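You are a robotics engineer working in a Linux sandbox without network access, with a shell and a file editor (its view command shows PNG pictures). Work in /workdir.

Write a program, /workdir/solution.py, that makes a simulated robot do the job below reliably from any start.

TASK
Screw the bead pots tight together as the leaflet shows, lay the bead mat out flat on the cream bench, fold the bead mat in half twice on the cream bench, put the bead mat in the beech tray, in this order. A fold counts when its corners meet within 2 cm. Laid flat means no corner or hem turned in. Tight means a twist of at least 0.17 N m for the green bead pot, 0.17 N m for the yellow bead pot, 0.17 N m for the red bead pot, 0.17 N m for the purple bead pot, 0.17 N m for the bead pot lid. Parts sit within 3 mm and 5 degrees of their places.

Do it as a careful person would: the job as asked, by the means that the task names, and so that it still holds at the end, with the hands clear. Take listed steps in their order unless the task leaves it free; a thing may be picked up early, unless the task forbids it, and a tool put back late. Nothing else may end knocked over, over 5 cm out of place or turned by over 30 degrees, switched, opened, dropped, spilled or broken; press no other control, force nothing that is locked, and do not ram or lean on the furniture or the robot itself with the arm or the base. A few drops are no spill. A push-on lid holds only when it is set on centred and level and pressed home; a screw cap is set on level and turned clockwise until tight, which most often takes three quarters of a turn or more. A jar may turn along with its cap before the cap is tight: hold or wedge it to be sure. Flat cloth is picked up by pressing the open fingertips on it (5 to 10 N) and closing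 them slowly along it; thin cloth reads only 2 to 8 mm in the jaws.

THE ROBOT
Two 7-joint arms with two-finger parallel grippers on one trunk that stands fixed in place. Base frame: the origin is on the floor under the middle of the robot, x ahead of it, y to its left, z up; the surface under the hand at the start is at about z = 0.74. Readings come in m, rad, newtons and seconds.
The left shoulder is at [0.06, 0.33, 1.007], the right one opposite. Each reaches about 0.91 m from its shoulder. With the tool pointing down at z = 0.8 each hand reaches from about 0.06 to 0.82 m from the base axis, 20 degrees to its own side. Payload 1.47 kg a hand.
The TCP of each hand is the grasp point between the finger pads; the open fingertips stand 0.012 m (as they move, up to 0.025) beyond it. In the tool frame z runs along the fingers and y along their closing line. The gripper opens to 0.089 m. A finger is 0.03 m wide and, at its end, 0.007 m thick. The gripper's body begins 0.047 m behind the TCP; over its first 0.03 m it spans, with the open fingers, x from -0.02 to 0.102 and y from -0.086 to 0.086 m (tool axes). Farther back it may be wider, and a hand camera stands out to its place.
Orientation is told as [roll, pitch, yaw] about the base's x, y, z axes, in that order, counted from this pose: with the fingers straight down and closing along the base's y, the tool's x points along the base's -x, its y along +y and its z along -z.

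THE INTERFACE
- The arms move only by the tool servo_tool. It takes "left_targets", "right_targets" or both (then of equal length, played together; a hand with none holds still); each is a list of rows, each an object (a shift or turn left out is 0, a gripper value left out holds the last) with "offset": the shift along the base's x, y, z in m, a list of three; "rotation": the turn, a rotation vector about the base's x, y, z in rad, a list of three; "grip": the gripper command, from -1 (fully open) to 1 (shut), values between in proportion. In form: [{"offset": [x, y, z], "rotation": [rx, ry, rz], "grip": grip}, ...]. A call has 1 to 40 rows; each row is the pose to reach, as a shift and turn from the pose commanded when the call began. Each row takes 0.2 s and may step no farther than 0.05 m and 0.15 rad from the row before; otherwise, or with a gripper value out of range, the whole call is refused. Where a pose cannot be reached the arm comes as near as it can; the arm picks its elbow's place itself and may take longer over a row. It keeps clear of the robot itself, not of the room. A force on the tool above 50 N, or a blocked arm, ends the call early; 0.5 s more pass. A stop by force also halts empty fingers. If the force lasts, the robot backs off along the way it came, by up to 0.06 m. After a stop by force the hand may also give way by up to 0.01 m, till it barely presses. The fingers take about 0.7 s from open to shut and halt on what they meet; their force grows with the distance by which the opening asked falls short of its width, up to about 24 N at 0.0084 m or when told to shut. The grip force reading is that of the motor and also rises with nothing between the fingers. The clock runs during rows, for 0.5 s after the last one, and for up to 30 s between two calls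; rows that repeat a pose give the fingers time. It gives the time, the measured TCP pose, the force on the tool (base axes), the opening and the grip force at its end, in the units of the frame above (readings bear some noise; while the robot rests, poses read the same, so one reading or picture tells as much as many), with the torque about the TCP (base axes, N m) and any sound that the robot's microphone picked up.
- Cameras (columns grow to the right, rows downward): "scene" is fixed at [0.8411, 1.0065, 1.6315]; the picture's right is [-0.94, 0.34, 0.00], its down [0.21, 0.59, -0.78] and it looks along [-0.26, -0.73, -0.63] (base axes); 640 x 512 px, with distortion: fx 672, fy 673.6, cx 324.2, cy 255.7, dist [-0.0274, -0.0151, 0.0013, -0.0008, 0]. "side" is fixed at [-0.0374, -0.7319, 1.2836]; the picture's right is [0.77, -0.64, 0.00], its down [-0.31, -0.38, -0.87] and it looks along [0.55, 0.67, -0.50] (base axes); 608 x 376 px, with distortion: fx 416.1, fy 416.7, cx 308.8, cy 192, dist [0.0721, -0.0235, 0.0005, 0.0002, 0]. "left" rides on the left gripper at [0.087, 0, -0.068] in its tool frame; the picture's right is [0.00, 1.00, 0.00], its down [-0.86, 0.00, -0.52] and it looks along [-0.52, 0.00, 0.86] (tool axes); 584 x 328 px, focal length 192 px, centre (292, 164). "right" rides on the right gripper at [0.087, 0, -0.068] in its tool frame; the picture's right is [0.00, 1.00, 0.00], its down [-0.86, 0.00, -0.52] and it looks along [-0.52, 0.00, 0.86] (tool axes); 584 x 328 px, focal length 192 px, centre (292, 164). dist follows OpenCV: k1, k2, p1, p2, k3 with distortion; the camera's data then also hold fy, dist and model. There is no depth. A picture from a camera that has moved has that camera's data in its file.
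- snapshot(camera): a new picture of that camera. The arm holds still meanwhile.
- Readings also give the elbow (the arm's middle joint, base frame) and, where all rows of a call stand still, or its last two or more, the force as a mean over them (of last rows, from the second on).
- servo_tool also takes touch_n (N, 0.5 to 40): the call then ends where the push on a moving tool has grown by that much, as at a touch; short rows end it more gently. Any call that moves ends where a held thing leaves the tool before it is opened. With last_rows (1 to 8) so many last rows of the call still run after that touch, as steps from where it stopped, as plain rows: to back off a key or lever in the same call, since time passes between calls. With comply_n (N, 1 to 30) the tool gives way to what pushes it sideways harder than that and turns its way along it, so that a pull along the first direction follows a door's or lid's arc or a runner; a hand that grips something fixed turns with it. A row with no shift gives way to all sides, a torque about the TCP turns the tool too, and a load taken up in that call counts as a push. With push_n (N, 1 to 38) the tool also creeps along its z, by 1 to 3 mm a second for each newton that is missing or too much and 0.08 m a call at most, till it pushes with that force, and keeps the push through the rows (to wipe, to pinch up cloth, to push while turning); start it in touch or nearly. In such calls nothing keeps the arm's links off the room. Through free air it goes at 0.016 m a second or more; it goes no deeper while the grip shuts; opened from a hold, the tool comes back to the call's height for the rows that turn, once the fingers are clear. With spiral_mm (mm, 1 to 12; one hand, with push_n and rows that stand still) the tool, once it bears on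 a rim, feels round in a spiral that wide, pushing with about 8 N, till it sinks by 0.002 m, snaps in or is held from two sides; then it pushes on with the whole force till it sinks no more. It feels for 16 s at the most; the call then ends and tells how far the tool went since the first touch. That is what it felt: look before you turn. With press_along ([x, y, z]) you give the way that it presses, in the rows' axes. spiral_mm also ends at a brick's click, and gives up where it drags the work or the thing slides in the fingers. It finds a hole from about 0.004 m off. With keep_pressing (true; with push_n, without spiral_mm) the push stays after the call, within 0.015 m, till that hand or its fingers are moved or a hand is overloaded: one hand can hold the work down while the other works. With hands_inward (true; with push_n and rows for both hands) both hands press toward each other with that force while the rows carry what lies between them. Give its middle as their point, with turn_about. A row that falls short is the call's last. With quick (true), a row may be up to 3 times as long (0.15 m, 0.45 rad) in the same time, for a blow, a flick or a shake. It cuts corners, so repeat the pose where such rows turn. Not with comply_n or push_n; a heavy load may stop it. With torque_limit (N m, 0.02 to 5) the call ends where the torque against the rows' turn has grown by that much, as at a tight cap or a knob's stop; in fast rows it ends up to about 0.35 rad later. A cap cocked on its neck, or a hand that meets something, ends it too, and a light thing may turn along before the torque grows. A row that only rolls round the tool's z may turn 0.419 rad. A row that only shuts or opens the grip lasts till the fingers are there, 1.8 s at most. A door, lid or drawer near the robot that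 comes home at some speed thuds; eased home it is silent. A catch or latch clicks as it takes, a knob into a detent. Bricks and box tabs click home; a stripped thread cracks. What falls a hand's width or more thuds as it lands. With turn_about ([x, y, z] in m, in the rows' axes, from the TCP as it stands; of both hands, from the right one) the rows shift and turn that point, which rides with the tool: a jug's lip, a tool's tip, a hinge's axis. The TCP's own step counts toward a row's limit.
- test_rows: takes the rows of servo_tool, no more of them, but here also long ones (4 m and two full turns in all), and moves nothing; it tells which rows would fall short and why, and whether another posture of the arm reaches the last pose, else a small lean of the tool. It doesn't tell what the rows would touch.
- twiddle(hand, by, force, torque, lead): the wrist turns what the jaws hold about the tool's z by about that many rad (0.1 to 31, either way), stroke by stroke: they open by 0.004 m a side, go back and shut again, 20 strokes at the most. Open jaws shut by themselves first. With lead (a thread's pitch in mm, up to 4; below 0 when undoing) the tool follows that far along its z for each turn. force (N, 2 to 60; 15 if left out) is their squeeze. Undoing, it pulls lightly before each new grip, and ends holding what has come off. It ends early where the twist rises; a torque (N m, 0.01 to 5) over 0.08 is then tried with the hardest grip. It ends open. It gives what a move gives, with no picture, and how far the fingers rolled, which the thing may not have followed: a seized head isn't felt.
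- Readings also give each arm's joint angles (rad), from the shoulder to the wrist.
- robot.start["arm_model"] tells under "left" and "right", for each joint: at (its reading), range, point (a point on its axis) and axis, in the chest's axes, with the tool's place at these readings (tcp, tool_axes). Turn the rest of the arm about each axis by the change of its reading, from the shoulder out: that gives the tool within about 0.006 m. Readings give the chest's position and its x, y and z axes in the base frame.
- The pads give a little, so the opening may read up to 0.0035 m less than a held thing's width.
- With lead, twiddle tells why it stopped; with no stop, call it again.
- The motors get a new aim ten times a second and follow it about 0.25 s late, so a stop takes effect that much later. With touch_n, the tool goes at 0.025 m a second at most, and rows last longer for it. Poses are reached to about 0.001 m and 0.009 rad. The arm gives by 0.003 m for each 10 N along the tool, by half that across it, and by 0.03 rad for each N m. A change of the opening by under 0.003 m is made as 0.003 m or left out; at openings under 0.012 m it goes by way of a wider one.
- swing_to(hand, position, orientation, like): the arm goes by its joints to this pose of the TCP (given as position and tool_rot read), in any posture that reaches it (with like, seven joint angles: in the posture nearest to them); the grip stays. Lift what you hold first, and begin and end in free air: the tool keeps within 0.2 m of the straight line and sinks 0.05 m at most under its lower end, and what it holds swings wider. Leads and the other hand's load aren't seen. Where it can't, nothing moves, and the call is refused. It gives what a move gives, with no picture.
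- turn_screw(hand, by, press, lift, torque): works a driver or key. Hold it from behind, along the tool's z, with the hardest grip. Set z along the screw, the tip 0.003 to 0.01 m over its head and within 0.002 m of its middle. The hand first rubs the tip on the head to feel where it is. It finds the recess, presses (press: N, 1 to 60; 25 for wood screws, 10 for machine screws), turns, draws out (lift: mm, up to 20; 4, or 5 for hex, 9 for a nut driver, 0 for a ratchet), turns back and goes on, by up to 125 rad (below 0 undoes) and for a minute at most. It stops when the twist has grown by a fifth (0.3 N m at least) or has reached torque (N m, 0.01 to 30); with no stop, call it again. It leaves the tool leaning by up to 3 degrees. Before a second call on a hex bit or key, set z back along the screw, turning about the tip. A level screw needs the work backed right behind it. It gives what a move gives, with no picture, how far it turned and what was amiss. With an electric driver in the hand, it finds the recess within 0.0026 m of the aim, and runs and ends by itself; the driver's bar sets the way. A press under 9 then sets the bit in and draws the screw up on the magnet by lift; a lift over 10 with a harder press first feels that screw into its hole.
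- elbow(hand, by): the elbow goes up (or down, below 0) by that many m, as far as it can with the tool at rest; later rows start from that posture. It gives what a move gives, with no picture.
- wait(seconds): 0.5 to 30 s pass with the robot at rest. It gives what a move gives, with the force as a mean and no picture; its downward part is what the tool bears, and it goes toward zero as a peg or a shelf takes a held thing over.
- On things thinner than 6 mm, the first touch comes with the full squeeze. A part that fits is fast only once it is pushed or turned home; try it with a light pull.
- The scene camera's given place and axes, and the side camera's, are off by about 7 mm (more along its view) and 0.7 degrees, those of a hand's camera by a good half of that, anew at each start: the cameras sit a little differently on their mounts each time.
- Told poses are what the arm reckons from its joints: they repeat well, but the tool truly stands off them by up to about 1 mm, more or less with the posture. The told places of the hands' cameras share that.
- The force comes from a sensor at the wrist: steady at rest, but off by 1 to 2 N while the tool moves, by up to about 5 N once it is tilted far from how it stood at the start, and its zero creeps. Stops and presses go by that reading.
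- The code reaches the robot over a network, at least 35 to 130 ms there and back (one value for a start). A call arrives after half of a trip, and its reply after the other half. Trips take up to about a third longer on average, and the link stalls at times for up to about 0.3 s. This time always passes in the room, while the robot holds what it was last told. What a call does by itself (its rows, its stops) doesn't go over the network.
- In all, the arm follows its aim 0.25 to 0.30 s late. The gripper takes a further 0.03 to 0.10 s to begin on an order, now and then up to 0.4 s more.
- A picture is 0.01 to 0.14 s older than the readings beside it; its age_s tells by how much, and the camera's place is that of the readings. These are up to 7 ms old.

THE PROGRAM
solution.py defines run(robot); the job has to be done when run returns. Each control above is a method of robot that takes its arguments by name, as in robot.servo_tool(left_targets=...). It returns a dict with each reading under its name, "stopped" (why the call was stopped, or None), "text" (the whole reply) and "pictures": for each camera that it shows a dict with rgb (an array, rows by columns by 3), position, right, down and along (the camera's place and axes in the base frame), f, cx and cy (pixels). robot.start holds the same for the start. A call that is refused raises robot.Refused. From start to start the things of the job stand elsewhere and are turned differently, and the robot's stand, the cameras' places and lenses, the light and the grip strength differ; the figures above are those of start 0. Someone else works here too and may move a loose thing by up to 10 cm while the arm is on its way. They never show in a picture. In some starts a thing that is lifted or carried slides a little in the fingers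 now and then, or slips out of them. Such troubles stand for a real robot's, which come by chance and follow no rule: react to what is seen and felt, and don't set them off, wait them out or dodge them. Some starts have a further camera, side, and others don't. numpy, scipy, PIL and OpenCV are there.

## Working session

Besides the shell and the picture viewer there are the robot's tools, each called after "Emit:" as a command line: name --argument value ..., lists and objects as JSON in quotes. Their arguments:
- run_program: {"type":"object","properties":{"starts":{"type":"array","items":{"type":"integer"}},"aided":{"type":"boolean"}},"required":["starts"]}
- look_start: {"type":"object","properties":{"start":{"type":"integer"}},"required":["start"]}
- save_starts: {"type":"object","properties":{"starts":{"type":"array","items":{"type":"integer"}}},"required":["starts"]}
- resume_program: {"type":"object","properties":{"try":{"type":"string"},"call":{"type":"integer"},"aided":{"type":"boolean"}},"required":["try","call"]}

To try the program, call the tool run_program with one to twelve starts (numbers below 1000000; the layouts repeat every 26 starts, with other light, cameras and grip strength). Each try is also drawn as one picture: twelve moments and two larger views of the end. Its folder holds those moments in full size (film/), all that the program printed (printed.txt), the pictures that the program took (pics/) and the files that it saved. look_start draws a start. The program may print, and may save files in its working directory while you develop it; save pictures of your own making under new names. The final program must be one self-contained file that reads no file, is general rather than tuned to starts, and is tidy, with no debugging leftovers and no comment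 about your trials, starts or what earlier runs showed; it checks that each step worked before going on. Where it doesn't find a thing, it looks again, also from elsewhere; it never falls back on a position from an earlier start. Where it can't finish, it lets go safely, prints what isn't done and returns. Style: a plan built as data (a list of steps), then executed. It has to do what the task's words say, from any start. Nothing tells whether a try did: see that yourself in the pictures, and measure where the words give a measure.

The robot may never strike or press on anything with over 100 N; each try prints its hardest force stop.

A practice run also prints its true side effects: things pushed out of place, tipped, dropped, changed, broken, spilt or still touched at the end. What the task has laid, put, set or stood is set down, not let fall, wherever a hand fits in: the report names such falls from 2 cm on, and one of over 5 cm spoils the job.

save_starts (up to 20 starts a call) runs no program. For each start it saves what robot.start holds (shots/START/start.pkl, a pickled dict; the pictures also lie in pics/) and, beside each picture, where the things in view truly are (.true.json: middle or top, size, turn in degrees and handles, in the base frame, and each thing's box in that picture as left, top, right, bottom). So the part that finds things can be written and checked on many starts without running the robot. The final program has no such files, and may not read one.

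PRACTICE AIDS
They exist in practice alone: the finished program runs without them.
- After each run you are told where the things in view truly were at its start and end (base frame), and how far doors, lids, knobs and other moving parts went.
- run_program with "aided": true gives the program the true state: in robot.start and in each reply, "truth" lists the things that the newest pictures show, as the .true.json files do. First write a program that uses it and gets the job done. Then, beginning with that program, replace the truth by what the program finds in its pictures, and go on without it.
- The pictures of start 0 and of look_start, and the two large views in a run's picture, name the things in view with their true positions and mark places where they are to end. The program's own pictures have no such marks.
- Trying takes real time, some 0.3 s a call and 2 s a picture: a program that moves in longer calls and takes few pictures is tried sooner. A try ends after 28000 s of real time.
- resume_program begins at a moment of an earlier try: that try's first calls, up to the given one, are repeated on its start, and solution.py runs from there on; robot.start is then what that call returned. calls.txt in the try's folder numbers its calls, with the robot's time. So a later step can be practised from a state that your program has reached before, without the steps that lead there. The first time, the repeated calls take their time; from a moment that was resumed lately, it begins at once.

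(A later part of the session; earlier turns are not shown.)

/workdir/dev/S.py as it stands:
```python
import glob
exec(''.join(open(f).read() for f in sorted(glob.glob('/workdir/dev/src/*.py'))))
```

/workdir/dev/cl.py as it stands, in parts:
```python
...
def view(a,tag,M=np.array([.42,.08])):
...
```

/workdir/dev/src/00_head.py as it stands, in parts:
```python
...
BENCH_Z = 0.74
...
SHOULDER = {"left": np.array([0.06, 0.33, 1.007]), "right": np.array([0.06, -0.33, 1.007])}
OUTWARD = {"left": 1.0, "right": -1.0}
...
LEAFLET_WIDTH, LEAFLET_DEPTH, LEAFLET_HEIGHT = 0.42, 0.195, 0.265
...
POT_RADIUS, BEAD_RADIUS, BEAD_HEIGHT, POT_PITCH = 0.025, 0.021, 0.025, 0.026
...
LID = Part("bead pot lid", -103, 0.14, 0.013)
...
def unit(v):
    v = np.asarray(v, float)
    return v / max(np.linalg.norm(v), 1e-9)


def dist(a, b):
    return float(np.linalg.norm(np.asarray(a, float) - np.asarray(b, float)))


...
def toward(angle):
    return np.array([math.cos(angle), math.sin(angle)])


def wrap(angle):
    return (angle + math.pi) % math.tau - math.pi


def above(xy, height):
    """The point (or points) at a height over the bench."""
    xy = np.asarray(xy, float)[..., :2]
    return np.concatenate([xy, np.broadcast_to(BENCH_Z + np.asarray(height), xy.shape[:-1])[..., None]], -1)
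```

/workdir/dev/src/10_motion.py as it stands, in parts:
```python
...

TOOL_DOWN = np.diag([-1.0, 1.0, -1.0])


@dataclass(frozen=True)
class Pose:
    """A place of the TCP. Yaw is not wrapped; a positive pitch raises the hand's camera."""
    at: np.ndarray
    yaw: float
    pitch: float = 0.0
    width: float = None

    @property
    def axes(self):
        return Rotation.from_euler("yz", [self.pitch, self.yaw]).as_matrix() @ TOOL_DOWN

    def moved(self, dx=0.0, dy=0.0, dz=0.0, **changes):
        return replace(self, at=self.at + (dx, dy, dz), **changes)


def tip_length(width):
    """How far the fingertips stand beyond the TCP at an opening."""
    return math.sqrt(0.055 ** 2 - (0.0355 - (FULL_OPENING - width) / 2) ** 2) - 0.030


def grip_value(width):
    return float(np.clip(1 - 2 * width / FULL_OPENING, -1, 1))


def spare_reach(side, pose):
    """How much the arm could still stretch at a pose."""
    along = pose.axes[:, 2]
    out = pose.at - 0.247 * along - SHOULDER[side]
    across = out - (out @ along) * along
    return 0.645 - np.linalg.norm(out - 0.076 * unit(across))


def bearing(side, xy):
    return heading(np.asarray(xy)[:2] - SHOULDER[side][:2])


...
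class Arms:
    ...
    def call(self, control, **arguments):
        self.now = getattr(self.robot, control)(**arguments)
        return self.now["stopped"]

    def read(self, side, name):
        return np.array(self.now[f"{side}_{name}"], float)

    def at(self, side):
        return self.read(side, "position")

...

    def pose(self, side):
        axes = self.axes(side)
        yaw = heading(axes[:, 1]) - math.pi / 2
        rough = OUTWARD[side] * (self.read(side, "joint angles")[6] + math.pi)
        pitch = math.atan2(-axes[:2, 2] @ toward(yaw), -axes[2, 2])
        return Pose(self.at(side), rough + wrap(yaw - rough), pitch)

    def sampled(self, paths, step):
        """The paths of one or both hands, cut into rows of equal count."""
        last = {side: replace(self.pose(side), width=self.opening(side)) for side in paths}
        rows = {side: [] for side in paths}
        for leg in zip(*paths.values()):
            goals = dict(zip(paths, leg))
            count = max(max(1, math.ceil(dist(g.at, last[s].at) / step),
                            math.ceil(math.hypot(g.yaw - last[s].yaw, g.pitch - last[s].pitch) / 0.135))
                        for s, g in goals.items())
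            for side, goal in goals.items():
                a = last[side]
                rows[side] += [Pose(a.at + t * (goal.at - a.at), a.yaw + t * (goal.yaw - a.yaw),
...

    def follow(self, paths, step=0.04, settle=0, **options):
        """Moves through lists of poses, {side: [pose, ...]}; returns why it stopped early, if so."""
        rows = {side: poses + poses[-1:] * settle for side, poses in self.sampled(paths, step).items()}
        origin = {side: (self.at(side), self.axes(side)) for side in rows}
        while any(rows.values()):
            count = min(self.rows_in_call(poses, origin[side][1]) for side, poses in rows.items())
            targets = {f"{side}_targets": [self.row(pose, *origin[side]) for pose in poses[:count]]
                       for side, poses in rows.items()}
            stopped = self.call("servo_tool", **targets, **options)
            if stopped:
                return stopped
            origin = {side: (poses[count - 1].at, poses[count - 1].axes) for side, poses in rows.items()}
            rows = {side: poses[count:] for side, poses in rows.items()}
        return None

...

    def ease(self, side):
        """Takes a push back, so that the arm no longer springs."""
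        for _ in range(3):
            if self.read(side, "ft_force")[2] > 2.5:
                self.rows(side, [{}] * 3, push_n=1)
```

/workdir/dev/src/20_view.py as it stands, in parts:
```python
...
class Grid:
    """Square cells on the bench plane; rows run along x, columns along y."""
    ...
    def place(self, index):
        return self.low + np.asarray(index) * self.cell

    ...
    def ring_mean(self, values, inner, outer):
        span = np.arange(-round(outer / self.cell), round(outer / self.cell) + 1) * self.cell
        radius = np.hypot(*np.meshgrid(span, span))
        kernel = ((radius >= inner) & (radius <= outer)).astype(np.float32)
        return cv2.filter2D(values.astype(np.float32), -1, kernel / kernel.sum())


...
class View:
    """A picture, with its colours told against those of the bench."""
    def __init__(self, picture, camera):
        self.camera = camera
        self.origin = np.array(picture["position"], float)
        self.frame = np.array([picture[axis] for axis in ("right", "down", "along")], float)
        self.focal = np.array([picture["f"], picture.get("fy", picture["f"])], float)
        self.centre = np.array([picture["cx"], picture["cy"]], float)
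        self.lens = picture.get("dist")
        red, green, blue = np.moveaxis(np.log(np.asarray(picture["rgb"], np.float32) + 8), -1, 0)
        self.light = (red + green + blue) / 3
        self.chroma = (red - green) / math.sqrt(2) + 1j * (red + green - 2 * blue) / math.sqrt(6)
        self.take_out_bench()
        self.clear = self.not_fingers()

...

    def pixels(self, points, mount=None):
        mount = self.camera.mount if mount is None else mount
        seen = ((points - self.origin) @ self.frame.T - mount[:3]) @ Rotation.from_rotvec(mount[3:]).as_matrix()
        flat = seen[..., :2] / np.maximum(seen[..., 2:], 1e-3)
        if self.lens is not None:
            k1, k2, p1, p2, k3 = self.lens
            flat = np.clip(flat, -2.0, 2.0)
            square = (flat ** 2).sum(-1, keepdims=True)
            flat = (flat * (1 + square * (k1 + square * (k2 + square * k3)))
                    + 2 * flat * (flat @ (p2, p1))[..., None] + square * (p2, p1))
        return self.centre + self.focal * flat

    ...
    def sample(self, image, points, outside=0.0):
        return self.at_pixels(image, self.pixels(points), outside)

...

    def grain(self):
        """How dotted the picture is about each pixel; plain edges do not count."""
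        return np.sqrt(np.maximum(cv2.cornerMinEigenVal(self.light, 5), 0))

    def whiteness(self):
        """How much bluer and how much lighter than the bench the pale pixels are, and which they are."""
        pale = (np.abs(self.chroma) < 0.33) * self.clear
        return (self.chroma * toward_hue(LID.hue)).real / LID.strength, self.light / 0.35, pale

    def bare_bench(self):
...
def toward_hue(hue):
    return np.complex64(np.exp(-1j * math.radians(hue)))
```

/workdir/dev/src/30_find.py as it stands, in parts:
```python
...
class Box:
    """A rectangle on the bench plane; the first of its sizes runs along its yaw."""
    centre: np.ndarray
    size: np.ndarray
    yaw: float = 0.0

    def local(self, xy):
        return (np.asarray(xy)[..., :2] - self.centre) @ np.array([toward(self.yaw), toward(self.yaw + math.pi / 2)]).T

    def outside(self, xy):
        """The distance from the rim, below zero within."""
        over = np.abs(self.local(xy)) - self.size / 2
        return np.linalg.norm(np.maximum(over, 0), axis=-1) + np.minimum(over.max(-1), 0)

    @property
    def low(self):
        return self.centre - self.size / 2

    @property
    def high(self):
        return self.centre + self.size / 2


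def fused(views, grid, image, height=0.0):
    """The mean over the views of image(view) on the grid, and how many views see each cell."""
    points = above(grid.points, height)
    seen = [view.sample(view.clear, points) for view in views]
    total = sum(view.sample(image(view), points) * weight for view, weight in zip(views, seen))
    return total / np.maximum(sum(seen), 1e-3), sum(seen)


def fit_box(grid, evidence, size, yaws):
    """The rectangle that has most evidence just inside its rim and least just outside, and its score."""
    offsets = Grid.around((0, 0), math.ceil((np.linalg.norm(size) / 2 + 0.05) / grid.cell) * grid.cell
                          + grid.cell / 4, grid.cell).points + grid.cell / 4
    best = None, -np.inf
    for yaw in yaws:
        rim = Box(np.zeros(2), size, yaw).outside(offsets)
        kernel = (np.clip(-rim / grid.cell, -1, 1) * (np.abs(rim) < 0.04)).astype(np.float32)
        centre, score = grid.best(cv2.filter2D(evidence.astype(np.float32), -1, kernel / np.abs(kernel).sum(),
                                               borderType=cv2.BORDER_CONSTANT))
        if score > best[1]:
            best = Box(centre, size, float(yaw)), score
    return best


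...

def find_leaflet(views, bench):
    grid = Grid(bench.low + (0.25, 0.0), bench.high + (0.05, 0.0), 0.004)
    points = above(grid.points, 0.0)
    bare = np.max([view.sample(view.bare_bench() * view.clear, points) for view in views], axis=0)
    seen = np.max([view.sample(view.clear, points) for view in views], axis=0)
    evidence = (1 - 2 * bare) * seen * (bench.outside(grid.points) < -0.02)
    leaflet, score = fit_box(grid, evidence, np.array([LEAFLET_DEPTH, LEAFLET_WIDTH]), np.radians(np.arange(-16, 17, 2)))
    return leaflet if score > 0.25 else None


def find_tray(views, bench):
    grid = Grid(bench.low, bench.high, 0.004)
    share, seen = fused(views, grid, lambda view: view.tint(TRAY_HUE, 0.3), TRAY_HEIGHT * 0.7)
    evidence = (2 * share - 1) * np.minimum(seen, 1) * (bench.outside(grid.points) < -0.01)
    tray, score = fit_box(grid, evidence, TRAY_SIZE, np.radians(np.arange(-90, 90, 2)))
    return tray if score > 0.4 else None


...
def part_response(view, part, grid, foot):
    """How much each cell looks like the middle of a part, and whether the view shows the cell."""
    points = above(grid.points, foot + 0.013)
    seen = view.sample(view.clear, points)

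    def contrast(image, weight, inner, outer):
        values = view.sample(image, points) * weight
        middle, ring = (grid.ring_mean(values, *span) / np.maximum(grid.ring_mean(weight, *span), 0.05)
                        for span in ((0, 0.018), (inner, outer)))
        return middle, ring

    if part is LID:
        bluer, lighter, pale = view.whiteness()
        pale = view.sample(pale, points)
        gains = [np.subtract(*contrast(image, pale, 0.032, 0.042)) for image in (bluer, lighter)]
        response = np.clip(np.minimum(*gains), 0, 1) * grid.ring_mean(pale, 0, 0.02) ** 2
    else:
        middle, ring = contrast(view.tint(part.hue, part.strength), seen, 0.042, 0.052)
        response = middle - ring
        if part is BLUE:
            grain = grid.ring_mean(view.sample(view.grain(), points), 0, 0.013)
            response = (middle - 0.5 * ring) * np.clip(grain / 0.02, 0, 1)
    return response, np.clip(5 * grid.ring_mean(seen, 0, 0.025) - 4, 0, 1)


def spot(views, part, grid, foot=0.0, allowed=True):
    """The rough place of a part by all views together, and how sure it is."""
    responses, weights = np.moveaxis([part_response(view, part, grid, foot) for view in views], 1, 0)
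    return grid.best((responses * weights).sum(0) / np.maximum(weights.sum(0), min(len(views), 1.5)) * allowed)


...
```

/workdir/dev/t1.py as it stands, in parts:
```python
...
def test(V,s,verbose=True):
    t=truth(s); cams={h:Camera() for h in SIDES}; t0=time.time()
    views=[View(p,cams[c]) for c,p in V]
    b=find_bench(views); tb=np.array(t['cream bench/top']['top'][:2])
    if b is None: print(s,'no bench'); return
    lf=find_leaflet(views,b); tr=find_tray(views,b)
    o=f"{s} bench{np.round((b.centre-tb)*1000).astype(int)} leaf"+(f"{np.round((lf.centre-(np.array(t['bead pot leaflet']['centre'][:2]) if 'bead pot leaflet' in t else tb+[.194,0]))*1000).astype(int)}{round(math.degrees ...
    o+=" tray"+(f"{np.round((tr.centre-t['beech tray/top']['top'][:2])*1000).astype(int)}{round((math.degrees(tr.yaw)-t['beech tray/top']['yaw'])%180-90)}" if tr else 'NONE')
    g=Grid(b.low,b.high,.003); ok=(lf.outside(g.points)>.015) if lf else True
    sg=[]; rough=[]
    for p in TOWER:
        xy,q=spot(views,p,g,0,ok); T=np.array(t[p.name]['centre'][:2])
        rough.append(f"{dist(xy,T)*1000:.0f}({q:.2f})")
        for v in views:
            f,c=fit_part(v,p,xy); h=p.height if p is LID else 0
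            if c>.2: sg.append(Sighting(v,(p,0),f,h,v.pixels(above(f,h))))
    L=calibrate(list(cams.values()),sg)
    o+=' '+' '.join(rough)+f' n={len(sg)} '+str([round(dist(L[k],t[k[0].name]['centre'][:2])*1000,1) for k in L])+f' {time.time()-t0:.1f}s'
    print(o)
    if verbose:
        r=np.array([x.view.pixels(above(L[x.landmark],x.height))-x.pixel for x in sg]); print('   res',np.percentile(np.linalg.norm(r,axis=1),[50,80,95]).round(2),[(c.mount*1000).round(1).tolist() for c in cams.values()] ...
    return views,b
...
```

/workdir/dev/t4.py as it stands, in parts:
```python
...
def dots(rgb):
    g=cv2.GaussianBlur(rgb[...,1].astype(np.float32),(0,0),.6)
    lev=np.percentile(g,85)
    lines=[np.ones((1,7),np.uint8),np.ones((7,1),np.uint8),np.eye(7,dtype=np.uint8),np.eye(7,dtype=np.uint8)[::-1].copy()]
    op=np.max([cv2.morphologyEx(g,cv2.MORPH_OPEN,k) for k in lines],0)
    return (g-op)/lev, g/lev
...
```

```bash
cd /workdir/dev && python - <<'E'
import re
p='src/10_motion.py'; s=open(p).read()
s=s.replace('''    """A place of the TCP. Yaw is not wrapped; a positive pitch raises the hand's camera."""
    at: np.ndarray
    yaw: float
    pitch: float = 0.0
    width: float = None

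    @property
    def axes(self):
        return Rotation.from_euler("yz", [self.pitch, self.yaw]).as_matrix() @ TOOL_DOWN

    def moved(self, dx=0.0, dy=0.0, dz=0.0, **changes):
        return replace(self, at=self.at + (dx, dy, dz), **changes)
''','''    """A place of the TCP. Yaw is not wrapped; a positive pitch raises the hand's camera."""
    at: np.ndarray
    yaw: float
    pitch: float = 0.0
    width: float = None
    roll: float = 0.0

    @property
    def angles(self):
        return np.array([self.roll, self.pitch, self.yaw])

    @property
    def axes(self):
        return Rotation.from_euler("xyz", self.angles).as_matrix() @ TOOL_DOWN

    @property
    def height(self):
        return float(self.at[2] - BENCH_Z)

    def raised(self, by, **changes):
        return replace(self, at=self.at + (0.0, 0.0, by), **changes)

    def over(self, xy, height=None, **changes):
        return replace(self, at=above(xy, self.height if height is None else height), **changes)

    def steps_to(self, goal, step, turn):
        return max(1, math.ceil(dist(self.at, goal.at) / step), math.ceil(dist(self.angles, goal.angles) / turn))

    def blend(self, goal, count):
        """Evenly spaced poses on the way to the goal, which is the last of them."""
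        shares = np.arange(1, count + 1)[:, None] / count
        return [Pose(at, yaw, pitch, goal.width, roll) for at, (roll, pitch, yaw) in
                zip(self.at + shares * (goal.at - self.at), self.angles + shares * (goal.angles - self.angles))]
''')
s=s.replace('''def spare_reach(side, pose):
    """How much the arm could still stretch at a pose."""
    along = pose.axes[:, 2]
    out = pose.at - 0.247 * along - SHOULDER[side]
    across = out - (out @ along) * along
    return 0.645 - np.linalg.norm(out - 0.076 * unit(across))
''','''def spare_reach(side, at, along=(0.0, 0.0, -1.0)):
    """How much the arm could still stretch with the TCP at a point (or points) and the fingers along a line."""
    along = np.asarray(along)
    out = at - 0.247 * along - SHOULDER[side]
    across = out - (out * along).sum(-1, keepdims=True) * along
    across /= np.maximum(np.linalg.norm(across, axis=-1, keepdims=True), 1e-6)
    return 0.645 - np.linalg.norm(out - 0.076 * across, axis=-1)


def reaches(side, *poses):
    return all(spare_reach(side, pose.at, pose.axes[:, 2]) > REACH_MARGIN for pose in poses)
''')
s=s.replace('''TOOL_DOWN = np.diag([-1.0, 1.0, -1.0])
''','''TOOL_DOWN = np.diag([-1.0, 1.0, -1.0])
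REACH_MARGIN = 0.012
USUAL_POSTURE = {"left": [1.3, -0.45, -0.9, 2.2, -0.4, 1.2, -2.55], "right": [1.2, -0.25, -0.7, 2.2, -0.2, 1.2, -2.55]}
''')
s=s.replace('''        self.now = getattr(self.robot, control)(**arguments)
        return self.now["stopped"]
''','''        """Runs a control; returns why it ended early, if it did."""
        self.now = getattr(self.robot, control)(**arguments)
        return self.now["stopped"] or ("out of reach" if "out of reach" in self.now["text"] else None)
''')
a=s.index('    def pose(self, side):'); b=s.index('    def follow(')
s=s[:a]+'''    def pose(self, side):
        roll, pitch, yaw = self.read(side, "tool_rot")
        rough = OUTWARD[side] * (self.read(side, "joint angles")[6] + math.pi)
        return Pose(self.at(side), rough + wrap(yaw - rough), pitch, None, roll)

    def sampled(self, paths, step):
        """The paths of one or both hands, cut into rows of equal count."""
        last = {side: self.pose(side) for side in paths}
        rows = {side: [] for side in paths}
        for leg in zip(*paths.values()):
            goals = dict(zip(paths, leg))
            count = max(last[side].steps_to(goal, step, 0.135) for side, goal in goals.items())
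            for side, goal in goals.items():
                rows[side] += last[side].blend(goal, count)
            last = goals
        return rows

'''+s[b:]
s=s.replace('''    def ease(self, side):''','''    def awkward(self, side):
        """Whether the arm stands mirrored or with its elbow locked straight."""
        joints = self.read(side, "joint angles")
        return joints[3] < 0.25 or abs(wrap(joints[0] - USUAL_POSTURE[side][0])) > 1.9

    def resettle(self, side, at):
        self.call("swing_to", hand=side, position=list(at), orientation=[0.0, 0.0, 0.0], like=USUAL_POSTURE[side])

    def ease(self, side):''')
open(p,'w').write(s)

p='src/20_view.py'; s=open(p).read()
s=s.replace('''        red, green, blue = np.moveaxis(np.log(np.asarray(picture["rgb"], np.float32) + 8), -1, 0)
        self.light = (red + green + blue) / 3
''','''        self.rgb = np.asarray(picture["rgb"], np.float32)
        red, green, blue = np.moveaxis(np.log(self.rgb + 8), -1, 0)
        self.light = (red + green + blue) / 3
''')
s=s.replace('''    def pixels(self''','''    def hide(self, corners):
        """Leaves out what a solid with these corners covers."""
        points = np.concatenate([np.linspace(a, b, 12) for a in corners for b in corners])
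        points = points[(points - self.origin) @ self.frame[2] > 0.02]
        if len(points) > 2:
            cv2.fillConvexPoly(self.clear, cv2.convexHull(self.pixels(points).round().astype(np.int32)), 0.0)

    def pixels(self''',1)
a=s.index('    def grain(self):'); b=s.index('    def whiteness')
s=s[:a]+'''    def dots(self):
        """Light specks such as beads show; edges and creases do not count."""
        green = cv2.GaussianBlur(self.rgb[..., 1], (0, 0), 0.6)
        slant = np.eye(7, dtype=np.uint8)
        lines = np.ones((1, 7), np.uint8), np.ones((7, 1), np.uint8), slant, slant[::-1].copy()
        smooth = np.max([cv2.morphologyEx(green, cv2.MORPH_OPEN, line) for line in lines], axis=0)
        return (green - smooth) / np.percentile(green, 85)

'''+s[b:]
s=s.replace('''        return (self.chroma * toward_hue(LID.hue)).real / LID.strength, self.light / 0.35, pale
''','''        bluer = (self.chroma * toward_hue(LID.hue)).real
        return bluer / LID.strength, (self.light + 0.8 * bluer) / 0.4, pale
''')
open(p,'w').write(s)

p='src/30_find.py'; s=open(p).read()
s=s.replace('''    @property
    def low(self):''','''    def place(self, local):
        return self.centre + np.asarray(local) @ np.array([toward(self.yaw), toward(self.yaw + math.pi / 2)])

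    @property
    def corners(self):
        return self.place(np.array([(1, 1), (-1, 1), (-1, -1), (1, -1)]) * self.size / 2)

    @property
    def low(self):''')
s=s.replace('def fit_box(grid, evidence, size, yaws):','def fit_box(grid, evidence, size, yaws, depth=np.inf):')
s=s.replace('''    """The rectangle that has most evidence just inside its rim and least just outside, and its score."""''','''    """The rectangle with most evidence just inside its rim and least just outside, judged up to a depth."""''')
s=s.replace('''        rim = Box(np.zeros(2), size, yaw).outside(offsets)
        kernel = (np.clip(-rim / grid.cell, -1, 1) * (np.abs(rim) < 0.04)).astype(np.float32)
''','''        box = Box(np.zeros(2), size, yaw)
        rim, judged = box.outside(offsets), box.local(offsets)[..., 0] + size[0] / 2 < depth
        kernel = (np.clip(-rim / grid.cell, -1, 1) * (np.abs(rim) < 0.04) * judged).astype(np.float32)
''')
a=s.index('def find_leaflet'); b=s.index('def find_tray')
s=s[:a]+'''def find_leaflet(views, bench):
    grid = Grid(bench.low + (0.25, 0.0), bench.high + (0.05, 0.0), 0.004)
    bare, seen = fused(views, grid, View.bare_bench)
    evidence = (1 - 2 * bare) * np.minimum(seen, 1) * (bench.outside(grid.points) < -0.02)
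    leaflet, score = fit_box(grid, evidence, np.array([LEAFLET_DEPTH, LEAFLET_WIDTH]),
                             np.radians(np.arange(-16, 17, 1.5)), depth=0.06)
    return leaflet if score > 0.25 else None


def leaflet_corners(leaflet):
    """The corners of the wedge that the leaning leaflet takes up."""
    grown = replace(leaflet, size=leaflet.size + 0.012).corners
    return np.concatenate([above(grown, 0.0), above(grown[[0, 3]] - 0.03 * toward(leaflet.yaw), LEAFLET_HEIGHT)])


'''+s[b:]
s=s.replace('''            grain = grid.ring_mean(view.sample(view.grain(), points), 0, 0.013)
            response = (middle - 0.5 * ring) * np.clip(grain / 0.02, 0, 1)
    return response, np.clip(5 * grid.ring_mean(seen, 0, 0.025) - 4, 0, 1)
''','''            beads = grid.ring_mean(view.sample(view.dots(), above(grid.points, foot + BEAD_HEIGHT)), 0, 0.015)
            beads = np.clip((beads - 0.008) / 0.02, 0, 1)
            response = (middle - (1 - 0.7 * beads) * ring) * (0.55 + 0.45 * beads)
    nearness = (0.35 / np.linalg.norm(points - view.origin, axis=-1)) ** 2
    return response, np.clip(5 * grid.ring_mean(seen, 0, 0.025) - 4, 0, 1) * nearness
''')
s=s.replace('''np.maximum(weights.sum(0), min(len(views), 1.5)) * allowed)''','''np.maximum(weights.sum(0), 0.4) * allowed)''')
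open(p,'w').write(s)
E
sed -i 's/^    lf=find_leaflet(views,b); tr=find_tray(views,b)/    lf=find_leaflet(views,b); tr=find_tray(views,b)\n    for v in views: v.hide(leaflet_corners(lf))/' t1.py && python t1.py | grep -v res
```

```text
0 bench[ -7 -15] leaf[1 7]0 tray[ 2 -3]0 5(0.72) 13(0.87) 7(0.67) 5(0.74) 10(0.83) 5(1.00) n=32 [1.8, 0.9, 1.2, 1.6, 1.5, 5.2] 3.3s
2 bench[-7  0] leaf[-23   2]-1? tray[-1  6]0 4(0.73) 4(0.81) 2(0.87) 7(0.88) 4(0.82) 24(0.97) n=24 [0.6, 1.5, 2.1, 1.1, 1.3, 9.1] 2.7s
5 bench[-2  5] leaf[-22 -29]-7? tray[1 3]0 6(0.74) 9(0.74) 12(0.76) 2(0.84) 1(0.84) 8(0.89) n=29 [1.3, 1.4, 1.6, 1.1, 0.7, 4.3] 3.9s
9 bench[-2 -5] leaf[-8  1]-2 tray[-1  1]1 3(0.84) 4(0.72) 2(0.78) 4(0.78) 3(0.84) 1(0.96) n=42 [0.6, 0.4, 0.7, 0.8, 0.4, 2.4] 3.9s
12 bench[-2  5] leaf[-6  3]-2? tray[-2 -4]0 4(0.88) 7(0.84) 1(0.79) 4(0.85) 6(0.82) 8(0.80) n=28 [1.0, 0.5, 2.9, 1.0, 1.2, 4.2] 3.9s
18 bench[  3 -15] leaf[-1 -5]-1 tray[1 1]1 2(0.81) 1(0.68) 4(0.79) 1(0.86) 5(0.82) 15(0.93) n=27 [3.2, 0.9, 3.4, 1.7, 1.0, 5.5] 3.3s
```

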